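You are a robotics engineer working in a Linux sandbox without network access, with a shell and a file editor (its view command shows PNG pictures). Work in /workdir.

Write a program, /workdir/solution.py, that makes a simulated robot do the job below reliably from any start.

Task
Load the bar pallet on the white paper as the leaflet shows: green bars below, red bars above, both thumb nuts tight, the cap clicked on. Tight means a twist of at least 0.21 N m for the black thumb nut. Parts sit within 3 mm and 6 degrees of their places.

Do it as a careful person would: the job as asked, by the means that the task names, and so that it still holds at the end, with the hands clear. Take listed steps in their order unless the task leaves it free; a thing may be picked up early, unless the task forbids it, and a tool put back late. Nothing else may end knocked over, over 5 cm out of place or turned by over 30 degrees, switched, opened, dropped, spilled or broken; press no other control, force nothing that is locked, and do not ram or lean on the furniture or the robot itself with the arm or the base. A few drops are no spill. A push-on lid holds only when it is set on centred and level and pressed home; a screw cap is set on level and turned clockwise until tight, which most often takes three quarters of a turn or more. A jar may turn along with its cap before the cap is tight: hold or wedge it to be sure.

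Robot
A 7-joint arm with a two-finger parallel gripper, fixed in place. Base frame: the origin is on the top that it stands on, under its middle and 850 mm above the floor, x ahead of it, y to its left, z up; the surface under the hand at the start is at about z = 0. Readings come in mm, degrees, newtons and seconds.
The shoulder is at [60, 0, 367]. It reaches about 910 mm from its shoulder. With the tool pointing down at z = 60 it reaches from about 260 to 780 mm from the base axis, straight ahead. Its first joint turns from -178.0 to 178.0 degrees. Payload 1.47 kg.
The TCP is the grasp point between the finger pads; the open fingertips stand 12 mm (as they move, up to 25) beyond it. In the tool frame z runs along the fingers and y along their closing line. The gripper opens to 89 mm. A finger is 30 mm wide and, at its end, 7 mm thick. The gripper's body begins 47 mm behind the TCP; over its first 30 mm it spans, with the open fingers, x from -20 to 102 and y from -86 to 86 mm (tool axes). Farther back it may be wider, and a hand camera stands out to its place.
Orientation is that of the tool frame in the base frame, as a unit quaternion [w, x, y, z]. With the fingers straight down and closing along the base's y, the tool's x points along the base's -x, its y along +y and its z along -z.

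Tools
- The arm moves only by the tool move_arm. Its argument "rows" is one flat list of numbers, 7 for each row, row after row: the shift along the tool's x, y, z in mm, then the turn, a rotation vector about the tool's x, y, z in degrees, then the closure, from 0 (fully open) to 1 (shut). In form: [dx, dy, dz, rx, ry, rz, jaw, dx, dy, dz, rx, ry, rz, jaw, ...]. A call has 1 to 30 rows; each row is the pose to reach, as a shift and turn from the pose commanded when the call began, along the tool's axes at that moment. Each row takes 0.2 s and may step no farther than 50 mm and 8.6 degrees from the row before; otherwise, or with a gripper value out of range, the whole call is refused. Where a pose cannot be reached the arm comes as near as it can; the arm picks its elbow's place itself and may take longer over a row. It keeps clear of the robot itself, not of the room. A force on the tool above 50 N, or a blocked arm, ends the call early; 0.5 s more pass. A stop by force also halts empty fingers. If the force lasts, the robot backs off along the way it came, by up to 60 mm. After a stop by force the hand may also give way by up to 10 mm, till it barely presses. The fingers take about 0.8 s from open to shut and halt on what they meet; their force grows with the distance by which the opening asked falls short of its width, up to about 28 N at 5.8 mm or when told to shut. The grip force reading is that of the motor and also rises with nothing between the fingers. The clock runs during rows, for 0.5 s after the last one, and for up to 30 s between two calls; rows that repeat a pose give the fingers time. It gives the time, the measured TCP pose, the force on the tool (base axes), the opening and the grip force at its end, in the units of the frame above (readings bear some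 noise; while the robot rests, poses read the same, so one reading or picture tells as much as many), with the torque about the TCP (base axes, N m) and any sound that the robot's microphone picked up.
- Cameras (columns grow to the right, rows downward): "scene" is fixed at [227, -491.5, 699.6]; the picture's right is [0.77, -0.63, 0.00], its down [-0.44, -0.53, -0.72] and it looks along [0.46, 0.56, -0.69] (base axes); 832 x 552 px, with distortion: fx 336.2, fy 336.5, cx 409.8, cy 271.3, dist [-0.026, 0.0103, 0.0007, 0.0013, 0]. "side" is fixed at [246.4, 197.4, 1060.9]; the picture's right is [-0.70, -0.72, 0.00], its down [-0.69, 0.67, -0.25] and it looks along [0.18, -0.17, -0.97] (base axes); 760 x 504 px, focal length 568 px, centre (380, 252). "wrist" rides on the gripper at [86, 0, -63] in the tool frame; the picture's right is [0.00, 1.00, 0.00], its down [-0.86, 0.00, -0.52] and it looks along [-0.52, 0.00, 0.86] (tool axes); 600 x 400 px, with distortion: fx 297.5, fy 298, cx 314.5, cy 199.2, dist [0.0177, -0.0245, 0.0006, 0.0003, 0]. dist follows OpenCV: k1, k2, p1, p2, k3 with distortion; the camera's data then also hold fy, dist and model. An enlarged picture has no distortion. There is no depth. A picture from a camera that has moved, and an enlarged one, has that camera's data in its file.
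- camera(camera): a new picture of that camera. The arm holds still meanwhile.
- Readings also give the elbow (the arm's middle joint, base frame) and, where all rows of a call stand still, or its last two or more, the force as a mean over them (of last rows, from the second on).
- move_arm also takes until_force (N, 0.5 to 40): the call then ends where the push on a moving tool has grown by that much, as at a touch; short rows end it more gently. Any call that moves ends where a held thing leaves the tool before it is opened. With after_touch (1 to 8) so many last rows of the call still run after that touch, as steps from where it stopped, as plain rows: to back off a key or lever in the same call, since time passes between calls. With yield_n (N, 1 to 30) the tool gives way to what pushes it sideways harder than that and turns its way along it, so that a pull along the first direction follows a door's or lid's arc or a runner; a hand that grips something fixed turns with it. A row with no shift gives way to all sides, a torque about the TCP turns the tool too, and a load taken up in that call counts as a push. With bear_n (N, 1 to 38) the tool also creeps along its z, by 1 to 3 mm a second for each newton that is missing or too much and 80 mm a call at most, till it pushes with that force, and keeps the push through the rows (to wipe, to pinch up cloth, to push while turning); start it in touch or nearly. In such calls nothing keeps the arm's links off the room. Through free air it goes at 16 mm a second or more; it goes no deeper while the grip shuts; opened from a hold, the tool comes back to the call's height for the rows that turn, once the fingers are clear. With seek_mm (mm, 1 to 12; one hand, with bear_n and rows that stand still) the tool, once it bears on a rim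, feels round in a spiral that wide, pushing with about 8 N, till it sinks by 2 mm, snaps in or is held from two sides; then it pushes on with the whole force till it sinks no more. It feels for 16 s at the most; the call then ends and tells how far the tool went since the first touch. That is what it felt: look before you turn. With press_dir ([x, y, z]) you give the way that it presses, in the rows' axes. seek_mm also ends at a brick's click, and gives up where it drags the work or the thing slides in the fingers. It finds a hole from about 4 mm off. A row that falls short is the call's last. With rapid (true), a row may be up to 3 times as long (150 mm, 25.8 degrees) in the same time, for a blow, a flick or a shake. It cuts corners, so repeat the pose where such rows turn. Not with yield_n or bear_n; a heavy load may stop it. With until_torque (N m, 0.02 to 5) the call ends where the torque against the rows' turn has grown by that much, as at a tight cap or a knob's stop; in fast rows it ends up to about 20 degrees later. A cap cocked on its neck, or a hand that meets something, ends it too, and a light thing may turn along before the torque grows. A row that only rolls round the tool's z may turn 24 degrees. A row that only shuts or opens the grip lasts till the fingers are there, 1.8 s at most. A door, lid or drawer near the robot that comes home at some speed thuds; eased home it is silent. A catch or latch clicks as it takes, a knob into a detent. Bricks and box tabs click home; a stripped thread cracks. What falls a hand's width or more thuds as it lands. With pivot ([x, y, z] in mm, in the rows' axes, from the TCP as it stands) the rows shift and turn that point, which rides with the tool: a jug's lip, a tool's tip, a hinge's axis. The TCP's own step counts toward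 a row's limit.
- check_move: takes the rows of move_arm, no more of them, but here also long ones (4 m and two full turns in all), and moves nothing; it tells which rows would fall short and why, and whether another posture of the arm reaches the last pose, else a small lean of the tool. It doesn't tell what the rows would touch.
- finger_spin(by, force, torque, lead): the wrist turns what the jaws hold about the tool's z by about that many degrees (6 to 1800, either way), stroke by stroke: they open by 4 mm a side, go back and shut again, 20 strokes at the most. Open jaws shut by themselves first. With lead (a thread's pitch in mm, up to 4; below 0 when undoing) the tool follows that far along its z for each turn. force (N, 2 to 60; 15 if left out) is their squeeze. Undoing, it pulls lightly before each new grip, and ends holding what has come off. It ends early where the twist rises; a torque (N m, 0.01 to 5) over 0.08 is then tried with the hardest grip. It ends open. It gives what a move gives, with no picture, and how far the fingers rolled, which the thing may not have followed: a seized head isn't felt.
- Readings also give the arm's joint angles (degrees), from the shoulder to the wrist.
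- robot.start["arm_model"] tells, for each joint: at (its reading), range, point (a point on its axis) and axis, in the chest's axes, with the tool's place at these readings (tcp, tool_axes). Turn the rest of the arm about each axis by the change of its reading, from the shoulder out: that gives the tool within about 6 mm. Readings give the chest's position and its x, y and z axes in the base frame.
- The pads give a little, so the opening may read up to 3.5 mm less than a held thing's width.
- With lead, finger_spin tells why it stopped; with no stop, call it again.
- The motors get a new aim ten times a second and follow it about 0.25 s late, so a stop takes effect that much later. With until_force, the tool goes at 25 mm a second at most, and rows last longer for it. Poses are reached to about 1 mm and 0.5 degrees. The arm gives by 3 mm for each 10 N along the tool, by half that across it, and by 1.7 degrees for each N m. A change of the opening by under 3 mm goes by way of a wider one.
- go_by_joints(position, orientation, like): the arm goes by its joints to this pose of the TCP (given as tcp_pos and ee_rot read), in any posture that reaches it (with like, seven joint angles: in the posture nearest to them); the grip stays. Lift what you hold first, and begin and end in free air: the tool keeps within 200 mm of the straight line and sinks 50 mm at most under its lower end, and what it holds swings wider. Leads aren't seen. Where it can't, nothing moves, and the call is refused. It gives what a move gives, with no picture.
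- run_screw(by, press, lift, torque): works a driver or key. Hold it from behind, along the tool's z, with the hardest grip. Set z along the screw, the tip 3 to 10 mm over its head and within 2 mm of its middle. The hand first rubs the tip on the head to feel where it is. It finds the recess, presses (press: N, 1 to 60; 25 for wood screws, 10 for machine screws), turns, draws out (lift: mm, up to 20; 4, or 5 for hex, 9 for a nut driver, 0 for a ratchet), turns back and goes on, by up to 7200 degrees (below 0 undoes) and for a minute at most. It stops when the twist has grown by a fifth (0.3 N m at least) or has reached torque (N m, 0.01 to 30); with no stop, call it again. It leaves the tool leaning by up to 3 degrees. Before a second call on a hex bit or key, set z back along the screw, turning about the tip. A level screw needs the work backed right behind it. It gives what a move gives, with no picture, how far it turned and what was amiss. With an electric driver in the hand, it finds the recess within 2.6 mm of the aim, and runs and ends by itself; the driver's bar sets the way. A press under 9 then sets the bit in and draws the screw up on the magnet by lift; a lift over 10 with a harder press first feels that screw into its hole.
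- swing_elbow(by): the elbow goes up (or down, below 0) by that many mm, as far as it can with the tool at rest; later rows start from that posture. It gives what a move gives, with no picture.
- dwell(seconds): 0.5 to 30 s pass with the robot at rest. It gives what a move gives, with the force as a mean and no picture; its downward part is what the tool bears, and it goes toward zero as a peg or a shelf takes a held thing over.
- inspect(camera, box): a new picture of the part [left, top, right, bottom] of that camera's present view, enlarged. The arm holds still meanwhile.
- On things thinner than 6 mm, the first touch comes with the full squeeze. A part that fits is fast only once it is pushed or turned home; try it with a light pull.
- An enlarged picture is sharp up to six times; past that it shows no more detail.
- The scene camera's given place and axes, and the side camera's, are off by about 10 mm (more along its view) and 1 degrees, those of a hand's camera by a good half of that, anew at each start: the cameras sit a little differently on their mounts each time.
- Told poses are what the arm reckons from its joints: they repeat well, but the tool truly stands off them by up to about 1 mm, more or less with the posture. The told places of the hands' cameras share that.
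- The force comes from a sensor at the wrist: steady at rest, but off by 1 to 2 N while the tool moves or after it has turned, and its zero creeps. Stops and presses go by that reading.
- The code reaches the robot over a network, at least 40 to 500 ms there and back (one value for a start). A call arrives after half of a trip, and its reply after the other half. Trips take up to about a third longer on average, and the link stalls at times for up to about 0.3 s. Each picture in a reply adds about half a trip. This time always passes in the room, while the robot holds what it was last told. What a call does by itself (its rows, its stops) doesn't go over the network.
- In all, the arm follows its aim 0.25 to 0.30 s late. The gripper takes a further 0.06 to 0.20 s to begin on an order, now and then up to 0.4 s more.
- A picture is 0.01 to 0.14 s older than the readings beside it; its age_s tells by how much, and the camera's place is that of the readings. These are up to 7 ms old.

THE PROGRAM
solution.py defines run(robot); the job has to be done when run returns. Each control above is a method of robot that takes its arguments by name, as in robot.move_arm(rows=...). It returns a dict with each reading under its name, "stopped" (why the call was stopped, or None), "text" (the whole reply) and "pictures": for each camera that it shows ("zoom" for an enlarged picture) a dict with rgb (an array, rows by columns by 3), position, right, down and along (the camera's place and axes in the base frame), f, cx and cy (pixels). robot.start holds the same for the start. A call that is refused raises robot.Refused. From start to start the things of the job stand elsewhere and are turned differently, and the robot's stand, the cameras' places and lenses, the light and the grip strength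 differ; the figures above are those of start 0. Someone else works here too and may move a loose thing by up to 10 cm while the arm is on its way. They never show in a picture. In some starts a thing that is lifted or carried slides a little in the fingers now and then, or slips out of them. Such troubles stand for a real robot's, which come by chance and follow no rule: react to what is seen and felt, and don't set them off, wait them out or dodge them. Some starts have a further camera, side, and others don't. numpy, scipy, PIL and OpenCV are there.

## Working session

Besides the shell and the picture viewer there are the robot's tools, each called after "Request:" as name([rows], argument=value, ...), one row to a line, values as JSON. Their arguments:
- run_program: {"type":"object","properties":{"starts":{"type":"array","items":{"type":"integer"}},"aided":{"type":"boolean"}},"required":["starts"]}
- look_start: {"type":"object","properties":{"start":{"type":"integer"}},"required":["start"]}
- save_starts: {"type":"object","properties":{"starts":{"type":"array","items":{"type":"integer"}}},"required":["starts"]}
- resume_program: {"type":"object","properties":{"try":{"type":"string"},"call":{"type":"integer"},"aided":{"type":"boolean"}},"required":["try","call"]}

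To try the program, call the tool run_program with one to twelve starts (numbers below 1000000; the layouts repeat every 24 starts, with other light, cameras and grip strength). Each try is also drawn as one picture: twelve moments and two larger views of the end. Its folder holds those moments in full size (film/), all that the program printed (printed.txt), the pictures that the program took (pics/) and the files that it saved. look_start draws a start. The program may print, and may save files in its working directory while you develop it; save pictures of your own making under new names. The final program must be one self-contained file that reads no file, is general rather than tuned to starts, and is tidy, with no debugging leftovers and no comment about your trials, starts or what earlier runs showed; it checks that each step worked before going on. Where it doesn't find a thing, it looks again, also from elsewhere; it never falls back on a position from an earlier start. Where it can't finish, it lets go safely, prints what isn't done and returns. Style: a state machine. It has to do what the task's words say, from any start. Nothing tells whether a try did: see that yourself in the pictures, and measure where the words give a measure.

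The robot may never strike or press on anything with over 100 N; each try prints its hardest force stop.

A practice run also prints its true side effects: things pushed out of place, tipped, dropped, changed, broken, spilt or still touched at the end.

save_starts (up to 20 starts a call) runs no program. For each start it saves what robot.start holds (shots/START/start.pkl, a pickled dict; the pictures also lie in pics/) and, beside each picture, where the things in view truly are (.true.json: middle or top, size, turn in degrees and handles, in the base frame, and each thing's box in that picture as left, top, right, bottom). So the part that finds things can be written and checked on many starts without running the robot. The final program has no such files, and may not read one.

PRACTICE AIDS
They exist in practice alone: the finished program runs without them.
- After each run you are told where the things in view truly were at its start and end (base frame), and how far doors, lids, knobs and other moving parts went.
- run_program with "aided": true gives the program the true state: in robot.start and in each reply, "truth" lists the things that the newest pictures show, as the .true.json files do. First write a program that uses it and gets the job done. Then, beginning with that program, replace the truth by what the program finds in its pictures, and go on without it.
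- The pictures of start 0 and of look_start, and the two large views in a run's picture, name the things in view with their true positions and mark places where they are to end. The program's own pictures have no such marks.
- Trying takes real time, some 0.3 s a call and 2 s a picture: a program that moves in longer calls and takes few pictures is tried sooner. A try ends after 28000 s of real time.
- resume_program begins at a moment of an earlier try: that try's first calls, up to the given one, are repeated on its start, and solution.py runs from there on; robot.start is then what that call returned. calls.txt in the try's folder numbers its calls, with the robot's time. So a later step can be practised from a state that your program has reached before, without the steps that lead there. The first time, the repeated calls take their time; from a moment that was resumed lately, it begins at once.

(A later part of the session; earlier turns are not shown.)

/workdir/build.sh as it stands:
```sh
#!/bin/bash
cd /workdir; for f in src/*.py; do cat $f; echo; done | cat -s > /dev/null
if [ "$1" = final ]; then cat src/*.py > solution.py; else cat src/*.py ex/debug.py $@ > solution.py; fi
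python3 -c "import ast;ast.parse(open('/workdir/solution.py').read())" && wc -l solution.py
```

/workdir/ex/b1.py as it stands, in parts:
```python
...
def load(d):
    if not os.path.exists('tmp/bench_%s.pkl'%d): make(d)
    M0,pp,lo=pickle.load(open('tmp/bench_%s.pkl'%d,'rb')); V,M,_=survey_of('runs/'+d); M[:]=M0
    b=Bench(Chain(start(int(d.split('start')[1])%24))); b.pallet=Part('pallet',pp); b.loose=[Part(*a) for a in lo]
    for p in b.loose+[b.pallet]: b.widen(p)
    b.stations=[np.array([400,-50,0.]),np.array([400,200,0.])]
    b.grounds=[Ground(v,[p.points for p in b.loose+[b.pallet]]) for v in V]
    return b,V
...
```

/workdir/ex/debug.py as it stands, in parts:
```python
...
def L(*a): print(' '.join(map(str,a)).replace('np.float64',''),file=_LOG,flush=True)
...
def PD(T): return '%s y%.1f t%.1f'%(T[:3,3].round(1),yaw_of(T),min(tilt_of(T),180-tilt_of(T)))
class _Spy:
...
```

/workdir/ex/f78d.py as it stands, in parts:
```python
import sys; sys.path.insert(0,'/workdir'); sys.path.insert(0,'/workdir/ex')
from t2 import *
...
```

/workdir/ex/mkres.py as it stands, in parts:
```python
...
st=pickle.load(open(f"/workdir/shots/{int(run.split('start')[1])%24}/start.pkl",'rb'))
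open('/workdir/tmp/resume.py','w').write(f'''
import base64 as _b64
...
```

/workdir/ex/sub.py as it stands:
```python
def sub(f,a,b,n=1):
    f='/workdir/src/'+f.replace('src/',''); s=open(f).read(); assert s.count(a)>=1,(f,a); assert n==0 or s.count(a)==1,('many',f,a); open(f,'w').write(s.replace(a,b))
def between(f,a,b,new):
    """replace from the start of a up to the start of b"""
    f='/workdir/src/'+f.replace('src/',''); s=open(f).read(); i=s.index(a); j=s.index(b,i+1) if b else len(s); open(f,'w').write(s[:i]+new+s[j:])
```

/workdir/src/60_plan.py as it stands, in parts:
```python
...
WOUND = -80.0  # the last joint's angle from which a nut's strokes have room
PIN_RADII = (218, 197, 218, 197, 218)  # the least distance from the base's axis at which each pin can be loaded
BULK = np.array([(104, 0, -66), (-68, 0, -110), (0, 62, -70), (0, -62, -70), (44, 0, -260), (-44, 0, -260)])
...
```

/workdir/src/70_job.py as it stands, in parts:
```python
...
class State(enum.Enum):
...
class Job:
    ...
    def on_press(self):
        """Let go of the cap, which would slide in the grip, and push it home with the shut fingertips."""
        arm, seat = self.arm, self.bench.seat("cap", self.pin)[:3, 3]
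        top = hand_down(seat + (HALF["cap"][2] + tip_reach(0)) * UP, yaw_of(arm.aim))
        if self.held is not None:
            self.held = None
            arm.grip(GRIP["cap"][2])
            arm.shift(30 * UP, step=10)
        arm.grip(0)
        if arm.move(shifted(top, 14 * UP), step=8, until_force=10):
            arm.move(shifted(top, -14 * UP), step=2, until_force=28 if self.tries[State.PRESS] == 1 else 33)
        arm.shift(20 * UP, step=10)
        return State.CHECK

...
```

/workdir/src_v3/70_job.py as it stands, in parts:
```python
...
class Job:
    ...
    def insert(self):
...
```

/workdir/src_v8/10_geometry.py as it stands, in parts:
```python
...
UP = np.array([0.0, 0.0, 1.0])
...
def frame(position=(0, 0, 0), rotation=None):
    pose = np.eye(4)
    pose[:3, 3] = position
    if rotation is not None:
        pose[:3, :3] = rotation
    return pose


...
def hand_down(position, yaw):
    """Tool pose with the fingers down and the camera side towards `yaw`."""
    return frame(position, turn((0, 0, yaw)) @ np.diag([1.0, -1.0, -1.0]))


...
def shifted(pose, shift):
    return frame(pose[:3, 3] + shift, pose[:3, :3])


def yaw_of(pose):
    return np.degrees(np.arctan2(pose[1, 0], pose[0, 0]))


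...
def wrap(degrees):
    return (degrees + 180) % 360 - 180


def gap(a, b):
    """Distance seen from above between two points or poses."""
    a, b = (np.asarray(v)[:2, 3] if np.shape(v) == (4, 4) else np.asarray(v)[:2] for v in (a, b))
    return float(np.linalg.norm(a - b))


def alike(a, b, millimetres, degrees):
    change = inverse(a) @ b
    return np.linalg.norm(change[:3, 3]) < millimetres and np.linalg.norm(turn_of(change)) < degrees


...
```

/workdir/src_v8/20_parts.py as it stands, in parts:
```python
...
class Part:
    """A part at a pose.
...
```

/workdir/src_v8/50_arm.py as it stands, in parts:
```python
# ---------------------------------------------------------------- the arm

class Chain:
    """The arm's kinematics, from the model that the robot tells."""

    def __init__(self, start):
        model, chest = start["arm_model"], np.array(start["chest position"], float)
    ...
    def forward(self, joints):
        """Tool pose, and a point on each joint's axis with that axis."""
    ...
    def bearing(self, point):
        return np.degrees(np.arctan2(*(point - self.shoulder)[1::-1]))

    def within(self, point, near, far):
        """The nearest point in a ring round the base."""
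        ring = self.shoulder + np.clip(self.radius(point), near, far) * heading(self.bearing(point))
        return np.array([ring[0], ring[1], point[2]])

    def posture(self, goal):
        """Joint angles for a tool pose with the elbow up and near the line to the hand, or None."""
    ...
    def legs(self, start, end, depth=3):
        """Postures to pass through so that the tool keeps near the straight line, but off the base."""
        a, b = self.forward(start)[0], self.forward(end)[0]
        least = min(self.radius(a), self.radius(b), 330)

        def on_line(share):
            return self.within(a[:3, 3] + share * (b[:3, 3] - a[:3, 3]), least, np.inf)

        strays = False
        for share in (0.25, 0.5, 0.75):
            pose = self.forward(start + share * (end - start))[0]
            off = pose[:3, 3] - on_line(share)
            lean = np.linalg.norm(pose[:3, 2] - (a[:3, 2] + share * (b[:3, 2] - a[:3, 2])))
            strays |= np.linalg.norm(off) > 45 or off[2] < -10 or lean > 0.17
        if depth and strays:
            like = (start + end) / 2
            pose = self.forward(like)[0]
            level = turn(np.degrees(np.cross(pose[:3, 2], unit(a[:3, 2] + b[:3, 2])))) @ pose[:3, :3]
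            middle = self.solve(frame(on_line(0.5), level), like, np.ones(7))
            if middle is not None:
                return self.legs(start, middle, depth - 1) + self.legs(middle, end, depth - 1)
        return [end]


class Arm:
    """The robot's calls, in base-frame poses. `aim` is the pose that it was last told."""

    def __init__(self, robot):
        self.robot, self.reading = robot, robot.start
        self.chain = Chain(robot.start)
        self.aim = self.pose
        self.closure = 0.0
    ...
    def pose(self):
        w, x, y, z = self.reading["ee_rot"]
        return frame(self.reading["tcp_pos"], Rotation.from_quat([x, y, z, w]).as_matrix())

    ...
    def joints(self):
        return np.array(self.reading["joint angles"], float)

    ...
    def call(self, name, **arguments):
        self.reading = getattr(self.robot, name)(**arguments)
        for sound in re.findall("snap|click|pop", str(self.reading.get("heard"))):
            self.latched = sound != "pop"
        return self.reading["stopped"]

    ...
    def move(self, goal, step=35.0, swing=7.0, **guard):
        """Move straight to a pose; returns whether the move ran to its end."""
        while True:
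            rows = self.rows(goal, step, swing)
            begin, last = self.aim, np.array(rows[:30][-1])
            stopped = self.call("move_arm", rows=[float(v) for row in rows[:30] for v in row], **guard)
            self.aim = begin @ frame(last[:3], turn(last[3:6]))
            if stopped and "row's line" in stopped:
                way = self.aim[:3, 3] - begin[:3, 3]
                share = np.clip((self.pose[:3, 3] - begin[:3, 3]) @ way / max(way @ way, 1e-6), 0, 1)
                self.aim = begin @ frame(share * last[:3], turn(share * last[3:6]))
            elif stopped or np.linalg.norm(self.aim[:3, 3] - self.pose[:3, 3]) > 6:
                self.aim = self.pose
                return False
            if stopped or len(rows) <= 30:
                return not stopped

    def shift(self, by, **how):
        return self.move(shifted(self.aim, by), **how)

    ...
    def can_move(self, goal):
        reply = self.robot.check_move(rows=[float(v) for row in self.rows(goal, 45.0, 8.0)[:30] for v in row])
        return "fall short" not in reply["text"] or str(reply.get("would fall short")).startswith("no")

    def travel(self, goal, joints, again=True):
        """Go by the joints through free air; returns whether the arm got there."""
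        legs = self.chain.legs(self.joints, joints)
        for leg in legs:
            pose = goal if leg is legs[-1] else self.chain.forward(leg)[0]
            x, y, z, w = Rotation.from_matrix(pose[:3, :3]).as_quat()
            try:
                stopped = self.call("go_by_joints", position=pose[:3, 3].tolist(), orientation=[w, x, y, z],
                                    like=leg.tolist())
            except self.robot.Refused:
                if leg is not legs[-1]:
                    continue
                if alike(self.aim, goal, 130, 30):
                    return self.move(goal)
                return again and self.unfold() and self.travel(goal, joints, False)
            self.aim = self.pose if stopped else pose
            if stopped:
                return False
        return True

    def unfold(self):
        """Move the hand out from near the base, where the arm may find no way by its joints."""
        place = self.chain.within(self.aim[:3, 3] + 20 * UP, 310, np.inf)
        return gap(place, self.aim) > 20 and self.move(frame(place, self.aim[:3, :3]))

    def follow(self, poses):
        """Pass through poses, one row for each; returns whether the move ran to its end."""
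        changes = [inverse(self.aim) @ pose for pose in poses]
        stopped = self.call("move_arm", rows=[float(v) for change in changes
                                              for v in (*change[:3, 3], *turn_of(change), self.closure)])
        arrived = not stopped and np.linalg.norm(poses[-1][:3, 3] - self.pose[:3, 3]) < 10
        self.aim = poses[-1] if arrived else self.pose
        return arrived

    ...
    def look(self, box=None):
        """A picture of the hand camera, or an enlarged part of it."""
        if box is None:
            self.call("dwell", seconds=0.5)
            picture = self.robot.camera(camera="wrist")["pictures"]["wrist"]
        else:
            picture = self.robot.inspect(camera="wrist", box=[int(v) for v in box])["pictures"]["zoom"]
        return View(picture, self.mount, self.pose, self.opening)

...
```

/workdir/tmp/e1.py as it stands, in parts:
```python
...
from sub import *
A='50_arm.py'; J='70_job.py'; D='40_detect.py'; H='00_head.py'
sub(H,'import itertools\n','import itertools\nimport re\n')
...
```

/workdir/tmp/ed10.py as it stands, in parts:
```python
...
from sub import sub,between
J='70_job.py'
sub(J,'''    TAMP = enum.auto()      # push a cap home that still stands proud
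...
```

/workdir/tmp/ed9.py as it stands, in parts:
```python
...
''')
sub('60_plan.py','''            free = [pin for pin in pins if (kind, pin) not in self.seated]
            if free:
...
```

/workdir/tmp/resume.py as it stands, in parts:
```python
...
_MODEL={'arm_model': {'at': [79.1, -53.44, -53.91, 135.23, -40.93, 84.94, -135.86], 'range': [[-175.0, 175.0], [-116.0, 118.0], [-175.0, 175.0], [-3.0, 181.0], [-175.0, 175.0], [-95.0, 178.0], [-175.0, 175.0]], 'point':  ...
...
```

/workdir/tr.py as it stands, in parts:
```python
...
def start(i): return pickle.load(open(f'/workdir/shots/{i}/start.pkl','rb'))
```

```bash
cd /workdir; cp -r src src_v10; cat > tmp/ed11.py <<'E'
import sys; sys.path.insert(0,'/workdir/ex')
from sub import *
sub('60_plan.py','PIN_RADII = (218, 197, 218, 197, 218)','PIN_RADII = (224, 197, 218, 197, 224)')
sub('70_job.py','''        if arm.move(shifted(top, 14 * UP), step=8, until_force=10):
            arm.move(shifted(top, -14 * UP), step=2, until_force''','''        if arm.move(shifted(top, 11 * UP), step=5, until_force=10):
            arm.move(shifted(top, -14 * UP), step=1, until_force''')
sub('50_arm.py','''                way = self.aim[:3, 3] - begin[:3, 3]
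                share = np.clip((self.pose[:3, 3] - begin[:3, 3]) @ way / max(way @ way, 1e-6), 0, 1)
''','''                way, gone = self.aim[:3, 3] - begin[:3, 3], self.pose[:3, 3] - begin[:3, 3] - GIVE * self.force
                share = np.clip(gone @ way / max(way @ way, 1e-6), 0, 1)
''')
sub('50_arm.py','''# ---------------------------------------------------------------- the arm

''','''# ---------------------------------------------------------------- the arm

GIVE = np.array([0.15, 0.15, 0.3])  # of the upright hand, for each newton


''')
sub('50_arm.py','''            self.call("dwell", seconds=0.5)
''','''            self.call("dwell", seconds=0.5)
            if not alike(self.aim, self.pose, 2.2, 1.5):
                self.aim = self.pose
''')
between('50_arm.py','''                if alike(self.aim, goal, 130, 30):''','''    def follow(''','''                if alike(self.aim, goal, 130, 30):
                    return self.move(goal)
                if again and self.unfold():
                    return self.travel(goal, joints, False)
                return alike(self.aim, goal, 400, 180) and self.can_move(goal) and self.move(goal)
            self.aim = self.pose if stopped else pose
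            if stopped:
                return False
        return True

    def unfold(self):
        """Move the hand out from near the base and stand it upright: a folded arm may find no way by its joints."""
        place = self.chain.within(self.aim[:3, 3] + 35 * UP, 350, np.inf)
        return self.move(frame(place, self.aim[:3, :3])) and self.move(hand_down(place, yaw_of(self.aim)))

''')
E
python3 tmp/ed11.py; grep -n "PRESS" -A8 runs/029_start108/log.txt | cut -c1-200 | head -14;  grep -h "PRESS" -A5 runs/029_start10[0-7]/log.txt | grep "28}" | cut -c1-200
```

```text
778:PRESS cap
779-   #597 1233s move_a [213.7 163.1 112.5] F [ 0.1 -0.2 -0.1] o 27.6    
780-   #598 1235s move_a [213.7 162.7 142.3] F [0.1 0.  0.1] o 27.6    
781-   #599 1236s move_a [213.8 162.9 142.2] F [ 0.  -0.1  0. ] o 0.0    
782-   #600 1237s move_a [215.3 163.8 133.2] F [ 0.  -0.1 -0.1] o 0.0 {'until_force': 10}   
783-   #601 1240s move_a [215.8 164.2 121.6] F [-0.3  0.1  1.4] o 0.0 {'until_force': 28}  STOP stopped in row 9: the force on the tool passed its limit at 50 N (the  {'heard': 'snap'}
784-   #602 1241s move_a [215.8 164.5 142.3] F [ 0.1 -0.1  0. ] o 0.0    
785-CHECK cap
786-   #603 1243s move_a [215.7 164.4 142.1] F [-0.1 -0.1  0. ] o 28.1    
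   #443 1147s move_a [207.9 451.1 121.3] F [-0.5 -1.   2.2] o 0.0 {'until_force': 28}  STOP stopped in row 14: touchw's line, as far along as the tool got {'heard': 'snap'}
   #579 1316s move_a [475.9 165.3 121.7] F [-0.7 -0.2  2.7] o 0.0 {'until_force': 28}  STOP stopped in row 14: touchw's line, as far along as the tool got {'heard': 'snap'}
   #728 1668s move_a [258.6 160.8 121.7] F [-1.2 -1.   3.2] o 0.0 {'until_force': 28}  STOP stopped in row 12: touchw's line, as far along as the tool got {'heard': 'snap'}
   #529 1150s move_a [206.2 355.2 121.5] F [-0.5 -0.8  1.8] o 0.0 {'until_force': 28}  STOP stopped in row 13: touchw's line, as far along as the tool got {'heard': 'snap'}
   #756 1471s move_a [246.9 135.6 121.7] F [-0.4 -0.1  2. ] o 0.0 {'until_force': 28}  STOP stopped in row 12: touchw's line, as far along as the tool got {'heard': 'snap'}
   #446 1094s move_a [ 456.1 -199.6  121.6] F [-0.6  0.3  1.5] o 0.0 {'until_force': 28}  STOP stopped in row 13: touchw's line, as far along as the tool got {'heard': 'snap'}
   #444 999s move_a [ 451.2 -207.5  121.7] F [0.  0.1 2.1] o 0.0 {'until_force': 28}  STOP stopped in row 15: touchw's line, as far along as the tool got {'heard': 'snap'}
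   #521 1074s move_a [469.1 168.2 121.4] F [-0.8 -0.2  2.1] o 0.0 {'until_force': 28}  STOP stopped in row 14: touchw's line, as far along as the tool got {'heard': 'snap'}
```

```bash
cd /workdir; ls runs/029_start99/*.pkl | sort -V | tail -3; sed -n 695,716p runs/029_start99/log.txt | cut -c1-200; sed -n 555,561p runs/029_start99/calls.txt | cut -c1-150
```

```text
runs/029_start99/state460.pkl
runs/029_start99/state516.pkl
runs/029_start99/views.pkl
   #538 1140s go_by_ [229.7 283.4 380.4] F [-0.1  0.5 -0.3] o 88.8  [ 58 -29   1 135   0  74 -90]  
   #540 camera {'camera': 'wrist'}
   #541 inspect {'camera': 'wrist', 'box': [366, 238, 468, 306]}
   #542 inspect {'camera': 'wrist', 'box': [327, 247, 429, 315]}
  pallet True [212.2 247.2  -0.9] y82.2 t0.2 0.96
  mount [-1.6, -0.9, 15.3, -0.1, -0.2, 0.0] pallet ('[212.2 247.2  -0.9] y82.2 t0.2', (0.96), 305)
    cap [403.7  48.9  15.6] y3.2 t24.1 0.99 0.7
CHOOSE nut
  target cap [403.7  48.9  15.6] y3.2 t24.1 0.99 tool [393.9  48.6  37.5] y1.6 t24.1 cpu 0.4
APPROACH cap
   #543 1153s go_by_ [285.6 167.1 272.4] F [0.4 0.8 0.3] o 88.8  [ 47 -45  -6 165 -15  51 -16]  
   #544 1154s go_by_ [317.9 109.7 218.1] F [ 0.6  0.6 -0.3] o 88.8  [ 36 -43 -15 176 -32  33  17]  
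   #545 1156s go_by_ [336.2  46.5 165.5] F [ 0.4  0.1 -0.1] o 88.8  [  4 -22 -15 178 -78   1  66]  
   #547 camera {'camera': 'wrist'}
   #548 inspect {'camera': 'wrist', 'box': [249, 92, 386, 183]}
   #549 1159s move_a [382.1  47.5 195.2] F [0.5 0.3 0.2] o 88.8    
   #551 camera {'camera': 'wrist'}
   #552 inspect {'camera': 'wrist', 'box': [247, 148, 385, 240]}
   #553 1163s go_by_ [338.2  49.6 164.7] F [ 0.4  0.4 -0.6] o 88.8  [  2 -22 -10 177 -76   1  69]  
  target cap [404.9  48.9  17.1] y3.4 t24.1 0.99 tool [395.1  49.1  39. ] y-0.7 t24.1 cpu 2.0
PICK cap
   #554 1165s move_a [378.   49.6  77.4] F [ 0.5 -0.3  0.2] o 32.8    
555 1164.7 s check_move
556 1167.1 s move_arm
557 1168.3 s move_arm
558 1169.5 s move_arm
559 1171.1 s move_arm
560 1172.2 s move_arm
561 1174.4 s dwell
```

```bash
cd /workdir; python3 ex/mkres.py 029_start99 516 ALIGN; python3 - <<'E'
p='/workdir/tmp/resume.py'; s=open(p).read()
s=s.replace("    state=State.ALIGN\n","    self.arm.closure=1.0; self.held=frame((0,0,24),np.diag([1.,-1,-1])); self.target=Part('cap',self.arm.pose@self.held); b.grounds=[]\n    state=State.ALIGN\n")
open(p,'w').write(s)
E
./build.sh tmp/resume.py
```

```text
2284 solution.py
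```

Request:
resume_program(try="029_start99", call=559, aided=true)

```text
start 99: the program ran to its end; ended at 1208 s after 30 calls; force stops 2, the hardest at 50 N; side effects: none; picture: runs/030_start99/film.png
truly, at the start (base frame, mm): green anodised bar middle [214.0, 60.0, 17.0], turned -89.0 degrees; green anodised bar middle [214.0, 10.0, 17.0], turned -91.0 degrees; green anodised bar middle [214.0, -40.0, 17.0], turned -90.0 degrees; green anodised bar middle [223.0, -156.0, 17.0], turned -88.0 degrees; green anodised bar middle [272.0, -244.0, 13.0], turned -56.0 degrees; red anodised bar middle [429.0, -40.0, 13.0], turned 179.0 degrees; red anodised bar middle [347.0, 240.0, 13.0], turned 137.0 degrees; red anodised bar middle [346.0, -40.0, 17.0], turned -90.0 degrees; red anodised bar middle [346.0, -90.0, 17.0], turned -88.0 degrees; red anodised bar middle [346.0, -140.0, 17.0], turned -91.0 degrees; yellow divider middle [513.0, 415.0, 22.0], turned -90.0 degrees; white strap middle [513.0, 165.0, 20.0], turned -90.0 degrees; black thumb nut middle [436.0, 196.0, 16.0], turned 78.0 degrees; black thumb nut middle [251.0, 469.0, 8.0], turned -145.0 degrees; blue cap middle [404.0, 49.0, 16.0], turned -99.0 degrees; strap board middle [485.0, 290.0, 8.0], turned -90.0 degrees
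truly, at the end (base frame, mm): green anodised bar middle [207.0, 208.0, 25.0], turned 82.0 degrees; green anodised bar middle [202.0, 167.0, 25.0], turned -97.0 degrees; green anodised bar middle [223.0, 330.0, 25.0], turned -98.0 degrees; green anodised bar middle [212.0, 249.0, 25.0], turned -97.0 degrees; green anodised bar middle [218.0, 289.0, 25.0], turned 83.0 degrees; red anodised bar middle [201.0, 167.0, 58.0], turned -98.0 degrees; red anodised bar middle [207.0, 208.0, 58.0], turned 81.0 degrees; red anodised bar middle [223.0, 329.0, 57.0], turned -98.0 degrees; red anodised bar middle [212.0, 248.0, 58.0], turned -98.0 degrees; red anodised bar middle [218.0, 288.0, 58.0], turned 84.0 degrees; yellow divider middle [212.0, 248.0, 43.0], turned -98.0 degrees; white strap middle [213.0, 249.0, 74.0], turned -97.0 degrees; black thumb nut middle [188.0, 169.0, 86.0], turned 36.0 degrees; black thumb nut middle [210.0, 331.0, 86.0], turned -34.0 degrees; blue cap middle [199.0, 250.0, 88.0], turned -48.0 degrees; bar pallet middle [213.0, 248.0, 46.0], turned -98.0 degrees
truly, parts that move: feeder ram slides from 0 (shut) to 124 (open) mm: 0 at the start, 0 to 0 on the way, 0 at the end
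```

```bash
cd /workdir; cut -c1-200 runs/030_start99/log.txt
```

```text
ALIGN cap
   # 0 go_by_joints REFUSED it found no way there; nothing moved
   # 0 go_by_joints REFUSED it found no way there; nothing moved
   # 0 go_by_joints REFUSED it found no way there; nothing moved
   # 0 go_by_joints REFUSED it found no way there; nothing moved
   #1 1181s move_a [405.   61.7 200.1] F [ 0.2  0.2 -0.2] o 19.6    
   #2 1182s move_a [404.5  61.4 199.6] F [ 0.5 -0.1 -0.1] o 19.6    
   # 2 go_by_joints REFUSED it found no way there; nothing moved
   # 2 go_by_joints REFUSED it found no way there; nothing moved
   # 2 go_by_joints REFUSED it found no way there; nothing moved
   # 2 go_by_joints REFUSED it found no way there; nothing moved
   #4 1184s move_a [200.1 248.1 175.4] F [ 0.2 -0.4  0. ] o 19.6    
   #5 1185s move_a [199.7 248.2 155.5] F [ 0.1 -0.2  0.1] o 19.6    
   #7 camera {'camera': 'wrist'}
   #8 inspect {'camera': 'wrist', 'box': [190, 197, 446, 368]}
  held (array([ 0. ,  0.2, 24.3]), [-0.0, 0.0, -1.0]) 1.0
  pallet True [212.7 248.   -0.9] y82.4 t0.2 0.86
  pin 2 goal [199.  250.2 110.4] y52.0 t0.2
INSERT cap
   #9 1190s move_a [199.4 249.9 126.4] F [ 0.1  0.2 -0.5] o 19.6    
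   #10 1192s move_a [199.4 250.6 113.4] F [0.  0.9 1.5] o 19.6 {'until_force': 4}  STOP stopped in row 9: touchw's line, as far along as the tool got 
PRESS cap
   #11 1194s move_a [199.4 250.6 113.4] F [0.  0.  0.4] o 27.6    
   #12 1195s move_a [199.4 249.5 143.2] F [-0.5 -0.1 -0.4] o 27.6    
   #13 1196s move_a [199.5 249.5 143.3] F [-0.2 -0.1 -0.4] o 0.0    
   #14 1197s move_a [199.4 249.7 130.7] F [-0.1  0.2  0.9] o 0.0 {'until_force': 10}   
   #15 1202s move_a [200.  250.3 121.5] F [ 0.3 -0.2  1.4] o 0.0 {'until_force': 28}  STOP stopped in row 20: touchw's line, as far along as the tool got {'heard': 'snap'}
   #16 1203s move_a [199.1 249.3 141.2] F [ 0.7 -0.2 -0.6] o 0.0    
CHECK cap
   #17 1204s move_a [199.  249.3 141.1] F [ 0.7  0.2 -0.5] o 28.0    
   #18 1205s move_a [199.4 250.1 165. ] F [ 0.4 -0.1 -0.4] o 28.0    
   #20 camera {'camera': 'wrist'}
  pallet True [212.6 247.8  -0.9] y82.4 t0.2 0.92
   #21 inspect {'camera': 'wrist', 'box': [214, 133, 420, 270]}
  on pin 1.4 ((1.0), [0.8, 0.0])
CHOOSE cap
FINISH cap
   #22 1208s move_a [199.6 249.4 219.5] F [ 0.2 -0.5 -0.5] o 28.0    
```

```bash
cd /workdir; cat >> tmp/resume.py <<'E'
def run(robot):
    arm=Arm(_Spy(robot)); arm.closure=1.0
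    L('range',np.array(_MODEL['arm_model']['range']).tolist())
    L(arm.joints,arm.reading['elbow'])
    def tr(goal):
        j=arm.chain.posture(goal); L('  want',j)
        x,y,z,w=Rotation.from_matrix(goal[:3,:3]).as_quat()
        for like in (j.tolist(),None):
            try:
                k=dict(like=like) if like else {}
                arm.call('go_by_joints',position=goal[:3,3].tolist(),orientation=[w,x,y,z],**k); arm.aim=goal; return True
            except robot.Refused as e: L('refused',like is None)
        return False
    arm.unfold(); L(arm.joints,arm.reading['elbow'],PD(arm.aim))
    if not tr(shifted(arm.aim,30*UP)):
        arm.shift(60*UP); L(arm.joints,arm.reading['elbow'])
        tr(shifted(arm.aim,30*UP))
    tr(hand_down((300,150,200),30))
    tr(hand_down((199,248,175),52))
E
./build.sh tmp/resume.py
```

```text
2303 solution.py
```

Request:
resume_program(try="029_start99", call=559, aided=true)

```text
start 99: the program ran to its end; ended at 1186 s after 8 calls; force stops 0; side effects: pallet cap is still touched; picture: runs/031_start99/film.png
truly, at the start (base frame, mm): green anodised bar middle [214.0, 60.0, 17.0], turned -89.0 degrees; green anodised bar middle [214.0, 10.0, 17.0], turned -91.0 degrees; green anodised bar middle [214.0, -40.0, 17.0], turned -90.0 degrees; green anodised bar middle [223.0, -156.0, 17.0], turned -88.0 degrees; green anodised bar middle [272.0, -244.0, 13.0], turned -56.0 degrees; red anodised bar middle [429.0, -40.0, 13.0], turned 179.0 degrees; red anodised bar middle [347.0, 240.0, 13.0], turned 137.0 degrees; red anodised bar middle [346.0, -40.0, 17.0], turned -90.0 degrees; red anodised bar middle [346.0, -90.0, 17.0], turned -88.0 degrees; red anodised bar middle [346.0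, -140.0, 17.0], turned -91.0 degrees; yellow divider middle [513.0, 415.0, 22.0], turned -90.0 degrees; white strap middle [513.0, 165.0, 20.0], turned -90.0 degrees; black thumb nut middle [436.0, 196.0, 16.0], turned 78.0 degrees; black thumb nut middle [251.0, 469.0, 8.0], turned -145.0 degrees; blue cap middle [404.0, 49.0, 16.0], turned -99.0 degrees; strap board middle [485.0, 290.0, 8.0], turned -90.0 degrees
truly, at the end (base frame, mm): green anodised bar middle [207.0, 208.0, 25.0], turned 82.0 degrees; green anodised bar middle [202.0, 167.0, 25.0], turned -97.0 degrees; green anodised bar middle [223.0, 330.0, 25.0], turned -98.0 degrees; green anodised bar middle [212.0, 249.0, 25.0], turned -97.0 degrees; green anodised bar middle [218.0, 289.0, 25.0], turned 83.0 degrees; red anodised bar middle [201.0, 167.0, 58.0], turned -98.0 degrees; red anodised bar middle [207.0, 208.0, 58.0], turned 81.0 degrees; red anodised bar middle [223.0, 329.0, 57.0], turned -98.0 degrees; red anodised bar middle [212.0, 248.0, 58.0], turned -98.0 degrees; red anodised bar middle [218.0, 288.0, 58.0], turned 84.0 degrees; yellow divider middle [212.0, 248.0, 43.0], turned -98.0 degrees; white strap middle [213.0, 249.0, 74.0], turned -97.0 degrees; black thumb nut middle [188.0, 169.0, 86.0], turned 36.0 degrees; black thumb nut middle [210.0, 331.0, 86.0], turned -34.0 degrees; blue cap middle [198.0, 247.0, 151.0], turned -47.0 degrees; bar pallet middle [213.0, 248.0, 46.0], turned -98.0 degrees
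```

```bash
cd /workdir; cut -c1-220 runs/031_start99/log.txt; grep -c REFUSED runs/02[5-9]_start*/log.txt | grep -v ":0"
```

```text
range [[-175.0, 175.0], [-116.0, 118.0], [-175.0, 175.0], [-3.0, 181.0], [-175.0, 175.0], [-95.0, 178.0], [-175.0, 175.0]]
[ -33.6  -17.    30.7  163.7 -126.3  -11.2  127.2] [40.0, 45.9, 660.0]
   #1 1180s move_a [404.6  61.9 199.4] F [ 0.6 -0.3 -0.2] o 19.6    
   #2 1182s move_a [404.5  61.5 199.7] F [0.3 0.4 0.2] o 19.6    
[-112.2  -37.3  103.   124.1 -134.2  -56.1  145.1] [177.9, 153.8, 593.0] [404.4  62.  200.4] y-0.5 t0.0
  want [ 10.2 -14.7   0.  149.5   0.   45.2  10.8]
   # 2 go_by_joints REFUSED it found no way there; nothing moved
refused False
   #3 1183s go_by_ [404.5  62.  230.4] F [ 0.4  0.2 -0.8] o 19.6  [-108  -39   96  122 -135  -62  145]  
  want [ 32.  -24.9  -0.  164.    0.   40.9   2. ]
   # 3 go_by_joints REFUSED it found no way there; nothing moved
refused False
   #4 1184s go_by_ [299.8 149.9 200. ] F [ 0.1  0.2 -0.4] o 19.6  [ -74  -33   87  139 -136  -52  132]  
  want [ 60.7 -19.7  -0.  165.3   0.   34.4   8.7]
   # 4 go_by_joints REFUSED it found no way there; nothing moved
refused False
   #5 1186s go_by_ [198.6 248.4 175. ] F [ 0.5  0.  -0.5] o 19.6  [ -49  -48   88  142 -120  -59  125]  
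runs/028_start95/log.txt:1
runs/029_start99/log.txt:817
```

```bash
cd /workdir; cat > tmp/ed12.py <<'E'
import sys; sys.path.insert(0,'/workdir/ex')
from sub import *
sub('50_arm.py','''        return [end]

''','''        return [end]

    def route(self, start, end):
        """Postures to pass through. A wrist that has flipped over in a straight move is turned back first."""
        if abs(start[4]) < 90:
            return self.legs(start, end)
        righted = np.clip(np.r_[start[:4], wrap(start[4] + 180), -start[5], wrap(start[6] + 180)], *self.limits.T)
        return [righted] + self.legs(righted, end)

''')
sub('50_arm.py','legs = self.chain.legs(self.joints, joints)','legs = self.chain.route(self.joints, joints)')
between('50_arm.py','''    def unfold(''','''    def follow(''','''    def unfold(self):
        """Move the hand out from near the base, where the arm may find no way by its joints."""
        place = self.chain.within(self.aim[:3, 3] + 20 * UP, 310, np.inf)
        return gap(place, self.aim) > 20 and self.move(frame(place, self.aim[:3, :3]))

''')
E
python3 tmp/ed12.py; python3 ex/mkres.py 029_start99 516 ALIGN; python3 - <<'E'
p='/workdir/tmp/resume.py'; s=open(p).read()
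s=s.replace("    state=State.ALIGN\n","    self.arm.closure=1.0; self.held=frame((0,0,24),np.diag([1.,-1,-1])); self.target=Part('cap',self.arm.pose@self.held); b.grounds=[]\n    state=State.ALIGN\n")
open(p,'w').write(s)
E
./build.sh tmp/resume.py; python3 - <<'E'
import pickle,glob
for s in range(24):
    st=pickle.load(open(f'/workdir/shots/{s}/start.pkl','rb')); print(s,[round(v) for v in st['joint angles']],end='; ')
E
```

```text
2291 solution.py
0 [86, -30, -73, 135, -34, 60, -146]; 1 [-99, -54, 75, 132, 54, 76, 129]; 2 [-59, 37, 84, 120, -42, 63, -134]; 3 [-87, -48, 62, 126, 41, 83, 139]; 4 [84, -32, -73, 134, -36, 62, -146]; 5 [20, 5, 17, 118, -2, 57, -142]; 6 [79, -53, -54, 135, -41, 85, -136]; 7 [52, -24, 7, 142, 3, 62, -123]; 8 [44, -8, 6, 133, 1, 54, -131]; 9 [-41, -3, 3, 134, 0, 49, 142]; 10 [-95, -10, 5, 125, 1, 65, 90]; 11 [-95, -52, 69, 128, 48, 81, 133]; 12 [40, 6, 7, 119, -1, 55, -132]; 13 [53, -15, 5, 136, 2, 59, -123]; 14 [87, -34, -70, 132, -36, 66, -143]; 15 [75, -15, -47, 133, -13, 58, -144]; 16 [-52, -25, 13, 145, 6, 60, 136]; 17 [-97, -53, 68, 127, 48, 82, 132]; 18 [-34, 1, -3, 116, 0, 64, 143]; 19 [-55, -8, 3, 138, 1, 49, 128]; 20 [-93, -51, 71, 130, 49, 78, 135]; 21 [39, -6, 6, 135, 1, 51, -136]; 22 [-46, -2, 2, 125, 0, 57, 136]; 23 [36, -7, 6, 134, 1, 52, -139]; 
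```

Request:
resume_program(try="029_start99", call=559, aided=true)

```text
start 99: the program ran to its end; ended at 1206 s after 27 calls; force stops 0; side effects: none; picture: runs/032_start99/film.png
truly, at the start (base frame, mm): green anodised bar middle [214.0, 60.0, 17.0], turned -89.0 degrees; green anodised bar middle [214.0, 10.0, 17.0], turned -91.0 degrees; green anodised bar middle [214.0, -40.0, 17.0], turned -90.0 degrees; green anodised bar middle [223.0, -156.0, 17.0], turned -88.0 degrees; green anodised bar middle [272.0, -244.0, 13.0], turned -56.0 degrees; red anodised bar middle [429.0, -40.0, 13.0], turned 179.0 degrees; red anodised bar middle [347.0, 240.0, 13.0], turned 137.0 degrees; red anodised bar middle [346.0, -40.0, 17.0], turned -90.0 degrees; red anodised bar middle [346.0, -90.0, 17.0], turned -88.0 degrees; red anodised bar middle [346.0, -140.0, 17.0], turned -91.0 degrees; yellow divider middle [513.0, 415.0, 22.0], turned -90.0 degrees; white strap middle [513.0, 165.0, 20.0], turned -90.0 degrees; black thumb nut middle [436.0, 196.0, 16.0], turned 78.0 degrees; black thumb nut middle [251.0, 469.0, 8.0], turned -145.0 degrees; blue cap middle [404.0, 49.0, 16.0], turned -99.0 degrees; strap board middle [485.0, 290.0, 8.0], turned -90.0 degrees
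truly, at the end (base frame, mm): green anodised bar middle [207.0, 208.0, 25.0], turned 82.0 degrees; green anodised bar middle [202.0, 167.0, 25.0], turned -97.0 degrees; green anodised bar middle [223.0, 330.0, 25.0], turned -98.0 degrees; green anodised bar middle [212.0, 249.0, 25.0], turned -97.0 degrees; green anodised bar middle [218.0, 289.0, 25.0], turned 83.0 degrees; red anodised bar middle [201.0, 167.0, 58.0], turned -98.0 degrees; red anodised bar middle [207.0, 208.0, 58.0], turned 81.0 degrees; red anodised bar middle [223.0, 329.0, 57.0], turned -98.0 degrees; red anodised bar middle [212.0, 248.0, 58.0], turned -98.0 degrees; red anodised bar middle [218.0, 288.0, 58.0], turned 84.0 degrees; yellow divider middle [212.0, 248.0, 43.0], turned -98.0 degrees; white strap middle [213.0, 249.0, 74.0], turned -97.0 degrees; black thumb nut middle [188.0, 169.0, 86.0], turned 36.0 degrees; black thumb nut middle [210.0, 331.0, 86.0], turned -34.0 degrees; blue cap middle [199.0, 250.0, 88.0], turned -45.0 degrees; bar pallet middle [213.0, 248.0, 46.0], turned -98.0 degrees
```

```bash
cd /workdir; cut -c1-200 runs/032_start99/log.txt | head -16; sed -n '/def route/,/^class Arm/p;/def travel/,/def follow/p' src/50_arm.py
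```

```text
ALIGN cap
   # 0 go_by_joints REFUSED it found no way there; nothing moved
   # 0 go_by_joints REFUSED it found no way there; nothing moved
   # 0 go_by_joints REFUSED it found no way there; nothing moved
   #1 1180s move_a [365.7  54.7 185.5] F [ 0.2  0.  -0.2] o 19.6    
   # 1 go_by_joints REFUSED it found no way there; nothing moved
   # 1 go_by_joints REFUSED it found no way there; nothing moved
   # 1 go_by_joints REFUSED it found no way there; nothing moved
   #3 1183s move_a [200.4 248.7 175.9] F [ 0.5  0.4 -0.6] o 19.6    
   #4 1184s move_a [199.9 248.7 155.6] F [0.3 0.1 0.2] o 19.6    
   #6 camera {'camera': 'wrist'}
   #7 inspect {'camera': 'wrist', 'box': [190, 197, 447, 369]}
  held (array([ 0. ,  0.1, 24.4]), [0.0, 0.0, -1.0]) 1.0
  pallet True [212.5 247.5  -0.9] y82.4 t0.2 0.84
  pin 2 goal [198.9 249.7 110.6] y52.3 t0.2
INSERT cap
    def route(self, start, end):
        """Postures to pass through. A wrist that has flipped over in a straight move is turned back first."""
        if abs(start[4]) < 90:
            return self.legs(start, end)
        righted = np.clip(np.r_[start[:4], wrap(start[4] + 180), -start[5], wrap(start[6] + 180)], *self.limits.T)
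        return [righted] + self.legs(righted, end)


class Arm:
    def travel(self, goal, joints, again=True):
        """Go by the joints through free air; returns whether the arm got there."""
        legs = self.chain.route(self.joints, joints)
        for leg in legs:
            pose = goal if leg is legs[-1] else self.chain.forward(leg)[0]
            x, y, z, w = Rotation.from_matrix(pose[:3, :3]).as_quat()
            try:
                stopped = self.call("go_by_joints", position=pose[:3, 3].tolist(), orientation=[w, x, y, z],
                                    like=leg.tolist())
            except self.robot.Refused:
                if leg is not legs[-1]:
                    continue
                if alike(self.aim, goal, 130, 30):
                    return self.move(goal)
                if again and self.unfold():
                    return self.travel(goal, joints, False)
                return alike(self.aim, goal, 400, 180) and self.can_move(goal) and self.move(goal)
            self.aim = self.pose if stopped else pose
            if stopped:
                return False
        return True

    def unfold(self):
        """Move the hand out from near the base, where the arm may find no way by its joints."""
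        place = self.chain.within(self.aim[:3, 3] + 20 * UP, 310, np.inf)
        return gap(place, self.aim) > 20 and self.move(frame(place, self.aim[:3, :3]))

    def follow(self, poses):
```

```bash
cd /workdir; python3 ex/mkres.py 029_start99 516 ALIGN; cat >> tmp/resume.py <<'E'
def run(robot):
    arm=Arm(_Spy(robot)); arm.closure=1.0; ch=arm.chain
    def gj(q,pose=None):
        q=np.array(q,float); goal=ch.forward(q)[0] if pose is None else pose
        L('  try',q,PD(goal))
        x,y,z,w=Rotation.from_matrix(goal[:3,:3]).as_quat()
        try:
            arm.call('go_by_joints',position=goal[:3,3].tolist(),orientation=[w,x,y,z],like=q.tolist()); arm.aim=goal; return True
        except robot.Refused as e: return False
    s=arm.joints; L(s,PD(arm.pose),PD(ch.forward(s)[0]))
    r=np.r_[s[:4],wrap(s[4]+180),-s[5],wrap(s[6]+180)]
    L('righted',r,PD(ch.forward(r)[0]))
    goal=hand_down((199,248,195),52); end=ch.posture(goal)
    for q in ch.route(s,end): L(' route',q,PD(ch.forward(q)[0]))
    # plain joint-space steps
    for k in range(1,9): L('  line',PD(ch.forward(s+(end-s)*k/8)[0]))
    for k in range(1,9):
        gj(s+(end-s)*k/8)
E
./build.sh tmp/resume.py
```

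```text
2308 solution.py
```

Request:
resume_program(try="029_start99", call=559, aided=true)

```text
start 99: the program ran to its end; ended at 1188 s after 8 calls; force stops 0; side effects: pallet cap is still touched; picture: runs/033_start99/film.png
truly, at the start (base frame, mm): green anodised bar middle [214.0, 60.0, 17.0], turned -89.0 degrees; green anodised bar middle [214.0, 10.0, 17.0], turned -91.0 degrees; green anodised bar middle [214.0, -40.0, 17.0], turned -90.0 degrees; green anodised bar middle [223.0, -156.0, 17.0], turned -88.0 degrees; green anodised bar middle [272.0, -244.0, 13.0], turned -56.0 degrees; red anodised bar middle [429.0, -40.0, 13.0], turned 179.0 degrees; red anodised bar middle [347.0, 240.0, 13.0], turned 137.0 degrees; red anodised bar middle [346.0, -40.0, 17.0], turned -90.0 degrees; red anodised bar middle [346.0, -90.0, 17.0], turned -88.0 degrees; red anodised bar middle [346.0, -140.0, 17.0], turned -91.0 degrees; yellow divider middle [513.0, 415.0, 22.0], turned -90.0 degrees; white strap middle [513.0, 165.0, 20.0], turned -90.0 degrees; black thumb nut middle [436.0, 196.0, 16.0], turned 78.0 degrees; black thumb nut middle [251.0, 469.0, 8.0], turned -145.0 degrees; blue cap middle [404.0, 49.0, 16.0], turned -99.0 degrees; strap board middle [485.0, 290.0, 8.0], turned -90.0 degrees
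truly, at the end (base frame, mm): green anodised bar middle [207.0, 208.0, 25.0], turned 82.0 degrees; green anodised bar middle [202.0, 167.0, 25.0], turned -97.0 degrees; green anodised bar middle [223.0, 330.0, 25.0], turned -98.0 degrees; green anodised bar middle [212.0, 249.0, 25.0], turned -97.0 degrees; green anodised bar middle [218.0, 289.0, 25.0], turned 83.0 degrees; red anodised bar middle [201.0, 167.0, 58.0], turned -98.0 degrees; red anodised bar middle [207.0, 208.0, 58.0], turned 81.0 degrees; red anodised bar middle [223.0, 329.0, 57.0], turned -98.0 degrees; red anodised bar middle [212.0, 248.0, 58.0], turned -98.0 degrees; red anodised bar middle [218.0, 288.0, 58.0], turned 84.0 degrees; yellow divider middle [212.0, 248.0, 43.0], turned -98.0 degrees; white strap middle [213.0, 249.0, 74.0], turned -97.0 degrees; black thumb nut middle [188.0, 169.0, 86.0], turned 36.0 degrees; black thumb nut middle [210.0, 331.0, 86.0], turned -34.0 degrees; blue cap middle [199.0, 247.0, 171.0], turned -47.0 degrees; bar pallet middle [213.0, 248.0, 46.0], turned -98.0 degrees
```

```bash
cd /workdir; cut -c1-200 runs/033_start99/log.txt
```

```text
[ -33.6  -17.    30.7  163.7 -126.3  -11.2  127.2] [338.5  50.2 165.4] y-0.5 t24.1 [338.4  50.1 165.4] y-0.5 t24.1
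righted [-33.6 -17.   30.7 163.7  53.7  11.2 -52.8] [420.9 -71.9 203.3] y-0.5 t24.1
 route [-33.6 -17.   30.7 163.7  53.7  11.2 -52.8] [420.9 -71.9 203.3] y-0.5 t24.1
 route [  4.4 -34.8  23.6 173.2  16.4  29.4 -14.3] [328.1  94.4 199.2] y26.6 t12.0
 route [ 60.7 -23.7  -0.  164.1   0.   39.6   8.7] [199. 248. 195.] y52.0 t0.0
  line [371.9  87.3 183.5] y6.5 t30.6
  line [391.4 120.  201.5] y13.3 t34.6
  line [396.5 147.9 215.2] y19.5 t35.9
  line [386.9 172.  221.8] y24.8 t34.2
  line [362.6 193.6 220.6] y29.9 t29.4
  line [323.2 213.7 213. ] y35.4 t21.9
  line [268.3 232.3 202.8] y42.5 t12.0
  line [199. 248. 195.] y52.0 t0.0
  try [ -21.8  -17.8   26.9  163.8 -110.5   -4.9  112.4] [371.9  87.3 183.5] y6.5 t30.6
   #1 1180s go_by_ [371.7  87.4 182.9] F [ 0.6 -0.3 -0.4] o 19.6  [ -19  -18   24  165 -106   -4  107]  
  try [-10.  -18.7  23.  163.8 -94.7   1.5  97.6] [391.4 120.  201.5] y13.3 t34.6
   #2 1181s go_by_ [392.1 120.  201.7] F [ 0.   0.1 -0.2] o 19.6  [ -8 -18  21 164 -94   2  97]  
  try [  1.8 -19.5  19.2 163.9 -78.9   7.8  82.8] [396.5 147.9 215.2] y19.5 t35.9
   #3 1182s go_by_ [396.2 148.2 215.5] F [ 0.3  0.  -0.1] o 19.6  [  2 -20  19 164 -79   8  83]  
  try [ 13.6 -20.4  15.3 163.9 -63.1  14.2  68. ] [386.9 172.  221.8] y24.8 t34.2
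   #4 1184s go_by_ [386.8 172.3 221.5] F [0.3 0.4 0.2] o 19.6  [ 13 -20  15 164 -63  14  68]  
  try [ 25.4 -21.2  11.5 164.  -47.4  20.5  53.2] [362.6 193.6 220.6] y29.9 t29.4
   #5 1185s go_by_ [362.6 193.7 220.9] F [ 0.3 -0.1  0.2] o 19.6  [ 25 -21  12 164 -48  20  53]  
  try [ 37.1 -22.    7.7 164.  -31.6  26.9  38.3] [323.2 213.7 213. ] y35.4 t21.9
   #6 1186s go_by_ [323.6 213.6 213.2] F [ 0.3  0.4 -0.1] o 19.6  [ 37 -22   8 164 -32  27  38]  
  try [ 48.9 -22.9   3.8 164.1 -15.8  33.2  23.5] [268.3 232.3 202.8] y42.5 t12.0
   #7 1187s go_by_ [268.4 231.8 202.4] F [ 0.6 -0.2 -0.2] o 19.6  [ 50 -23   3 164 -16  33  24]  
  try [ 60.7 -23.7  -0.  164.1   0.   39.6   8.7] [199. 248. 195.] y52.0 t0.0
   #8 1188s go_by_ [199.1 248.2 194.9] F [0.2 0.  0. ] o 19.6  [ 62 -24  -2 164  -1  40   9]  
```

```bash
cd /workdir; cat > tmp/ed13.py <<'E'
import sys; sys.path.insert(0,'/workdir/ex')
from sub import *
between('50_arm.py','''
    def route(''','''

class Arm:''','')
sub('50_arm.py','legs = self.chain.route(self.joints, joints)','legs = self.chain.legs(self.joints, joints)')
between('50_arm.py','''    def unfold(''','''    def follow(''','''    def unfold(self):
        """Get out of a posture from which the arm finds no way: folded near the base, or with the wrist flipped."""
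        chain = self.chain
        if abs(self.joints[4]) < 60:
            place = chain.within(self.aim[:3, 3] + 20 * UP, 310, np.inf)
            return gap(place, self.aim) > 20 and self.move(frame(place, self.aim[:3, :3]))
        place = chain.within(np.array([*self.aim[:2, 3], 250]), 350, 500)
        steps = np.linspace(self.joints, chain.posture(hand_down(place, chain.bearing(place))), 9)[1:]
        return all(self.travel(chain.forward(joints)[0], joints, False) for joints in steps)

''')
E
python3 tmp/ed13.py; sed -n '/return \[end\]/,/^class Arm/p' src/50_arm.py; python3 ex/mkres.py 029_start99 516 ALIGN; python3 - <<'E'
p='/workdir/tmp/resume.py'; s=open(p).read()
s=s.replace("    state=State.ALIGN\n","    self.arm.closure=1.0; self.held=frame((0,0,24),np.diag([1.,-1,-1])); self.target=Part('cap',self.arm.pose@self.held); b.grounds=[]\n    state=State.ALIGN\n")
open(p,'w').write(s)
E
./build.sh tmp/resume.py
```

```text
        return [end]


class Arm:
2289 solution.py
```

Request:
resume_program(try="029_start99", call=559, aided=true)

```text
start 99: the program ran to its end; ended at 1214 s after 31 calls; force stops 0; side effects: none; picture: runs/034_start99/film.png
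truly, at the start (base frame, mm): green anodised bar middle [214.0, 60.0, 17.0], turned -89.0 degrees; green anodised bar middle [214.0, 10.0, 17.0], turned -91.0 degrees; green anodised bar middle [214.0, -40.0, 17.0], turned -90.0 degrees; green anodised bar middle [223.0, -156.0, 17.0], turned -88.0 degrees; green anodised bar middle [272.0, -244.0, 13.0], turned -56.0 degrees; red anodised bar middle [429.0, -40.0, 13.0], turned 179.0 degrees; red anodised bar middle [347.0, 240.0, 13.0], turned 137.0 degrees; red anodised bar middle [346.0, -40.0, 17.0], turned -90.0 degrees; red anodised bar middle [346.0, -90.0, 17.0], turned -88.0 degrees; red anodised bar middle [346.0, -140.0, 17.0], turned -91.0 degrees; yellow divider middle [513.0, 415.0, 22.0], turned -90.0 degrees; white strap middle [513.0, 165.0, 20.0], turned -90.0 degrees; black thumb nut middle [436.0, 196.0, 16.0], turned 78.0 degrees; black thumb nut middle [251.0, 469.0, 8.0], turned -145.0 degrees; blue cap middle [404.0, 49.0, 16.0], turned -99.0 degrees; strap board middle [485.0, 290.0, 8.0], turned -90.0 degrees
truly, at the end (base frame, mm): green anodised bar middle [207.0, 208.0, 25.0], turned 82.0 degrees; green anodised bar middle [202.0, 167.0, 25.0], turned -97.0 degrees; green anodised bar middle [223.0, 330.0, 25.0], turned -98.0 degrees; green anodised bar middle [212.0, 249.0, 25.0], turned -97.0 degrees; green anodised bar middle [218.0, 289.0, 25.0], turned 83.0 degrees; red anodised bar middle [201.0, 167.0, 58.0], turned -98.0 degrees; red anodised bar middle [207.0, 208.0, 58.0], turned 81.0 degrees; red anodised bar middle [223.0, 329.0, 57.0], turned -98.0 degrees; red anodised bar middle [212.0, 248.0, 58.0], turned -98.0 degrees; red anodised bar middle [218.0, 288.0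, 58.0], turned 84.0 degrees; yellow divider middle [212.0, 248.0, 43.0], turned -98.0 degrees; white strap middle [213.0, 249.0, 74.0], turned -97.0 degrees; black thumb nut middle [188.0, 169.0, 86.0], turned 36.0 degrees; black thumb nut middle [210.0, 331.0, 86.0], turned -34.0 degrees; blue cap middle [199.0, 250.0, 88.0], turned -47.0 degrees; bar pallet middle [213.0, 248.0, 46.0], turned -98.0 degrees
```

```bash
cd /workdir; cut -c1-200 runs/034_start99/log.txt
```

```text
ALIGN cap
   # 0 go_by_joints REFUSED it found no way there; nothing moved
   # 0 go_by_joints REFUSED it found no way there; nothing moved
   # 0 go_by_joints REFUSED it found no way there; nothing moved
   # 0 go_by_joints REFUSED it found no way there; nothing moved
   #1 1180s go_by_ [395.7  50.1 192.3] F [ 0.2  0.2 -0.1] o 19.6  [ -29  -17   28  162 -111   -4  112]  
   #2 1182s go_by_ [439.   38.4 219.8] F [0.4 0.  0.6] o 19.6  [-21 -17  21 160 -95   4  96]  
   #3 1183s go_by_ [465.4  21.9 242.7] F [ 0.5  0.5 -0.4] o 19.6  [-17 -17  19 158 -79  11  79]  
   #4 1184s go_by_ [474.7   5.7 255.9] F [ 0.7  0.8 -0.2] o 19.6  [-13 -17  16 156 -62  19  63]  
   #5 1185s go_by_ [469.9  -2.7 260.3] F [ 0.6  0.1 -0.4] o 19.6  [ -7 -17  12 154 -47  26  48]  
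   #6 1186s go_by_ [453.8   1.4 256.9] F [0.4 0.1 0. ] o 19.6  [ -1 -17   8 152 -31  34  32]  
   #7 1187s go_by_ [431.5  23.2 251.5] F [0.3 0.1 0.3] o 19.6  [  6 -17   3 150 -16  42  16]  
   #8 1188s go_by_ [404.5  62.1 250.1] F [0.  0.3 0. ] o 19.6  [ 12 -17  -1 148  -1  49   1]  
   #9 1190s go_by_ [199.3 249.1 175.1] F [-0.1  0.  -0.2] o 19.6  [ 59 -19   1 165   1  35   7]  
   #10 1191s move_a [199.2 249.2 155.1] F [ 0.6 -0.3 -0.3] o 19.6    
   #12 camera {'camera': 'wrist'}
   #13 inspect {'camera': 'wrist', 'box': [189, 197, 446, 368]}
  held (array([-0. ,  0.2, 24.4]), [0.0, -0.0, -1.0]) 1.0
  pallet True [212.3 247.5  -0.9] y82.4 t0.2 0.66
  pin 2 goal [198.8 249.6 110.5] y52.2 t0.2
INSERT cap
   #14 1196s move_a [198.6 249.6 126.5] F [ 0.1 -0.1 -0.4] o 19.6    
   #15 1198s move_a [199.  250.4 112. ] F [ 0.6  1.7 -2.2] o 19.6 {'until_force': 4}  STOP stopped in row 9: touchw's line, as far along as the tool got {'heard': 'snap'}
PRESS cap
   #16 1200s move_a [198.6 249.6 113. ] F [-0.2 -0.2  0.1] o 27.6    
   #17 1201s move_a [198.3 249.5 143.6] F [ 0.6  0.1 -0.2] o 27.6    
   #18 1202s move_a [198.4 249.5 143.5] F [ 0.3  0.2 -0.4] o 0.0    
   #19 1203s move_a [198.9 249.7 130.4] F [-0.3 -0.1  0.5] o 0.0 {'until_force': 10}   
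   #20 1208s move_a [198.9 250.  121. ] F [-0.7 -0.6  1.1] o 0.0 {'until_force': 28}  STOP stopped in row 21: touchw's line, as far along as the tool got 
   #21 1209s move_a [198.6 249.5 140.6] F [ 0.1  0.  -0.2] o 0.0    
CHECK cap
   #22 1210s move_a [198.7 249.6 140.6] F [ 0.2 -0.1  0.1] o 28.0    
   #23 1212s move_a [198.3 249.  165.3] F [ 0.2 -0.1 -0.5] o 28.0    
   #25 camera {'camera': 'wrist'}
  pallet True [212.4 247.5  -0.9] y82.4 t0.2 0.78
   #26 inspect {'camera': 'wrist', 'box': [214, 130, 421, 268]}
  on pin 1.3 ((1.0), [0.8, 0.1])
CHOOSE cap
FINISH cap
   #27 1214s move_a [198.2 249.3 220. ] F [ 0.1  0.4 -0.3] o 28.0    
```

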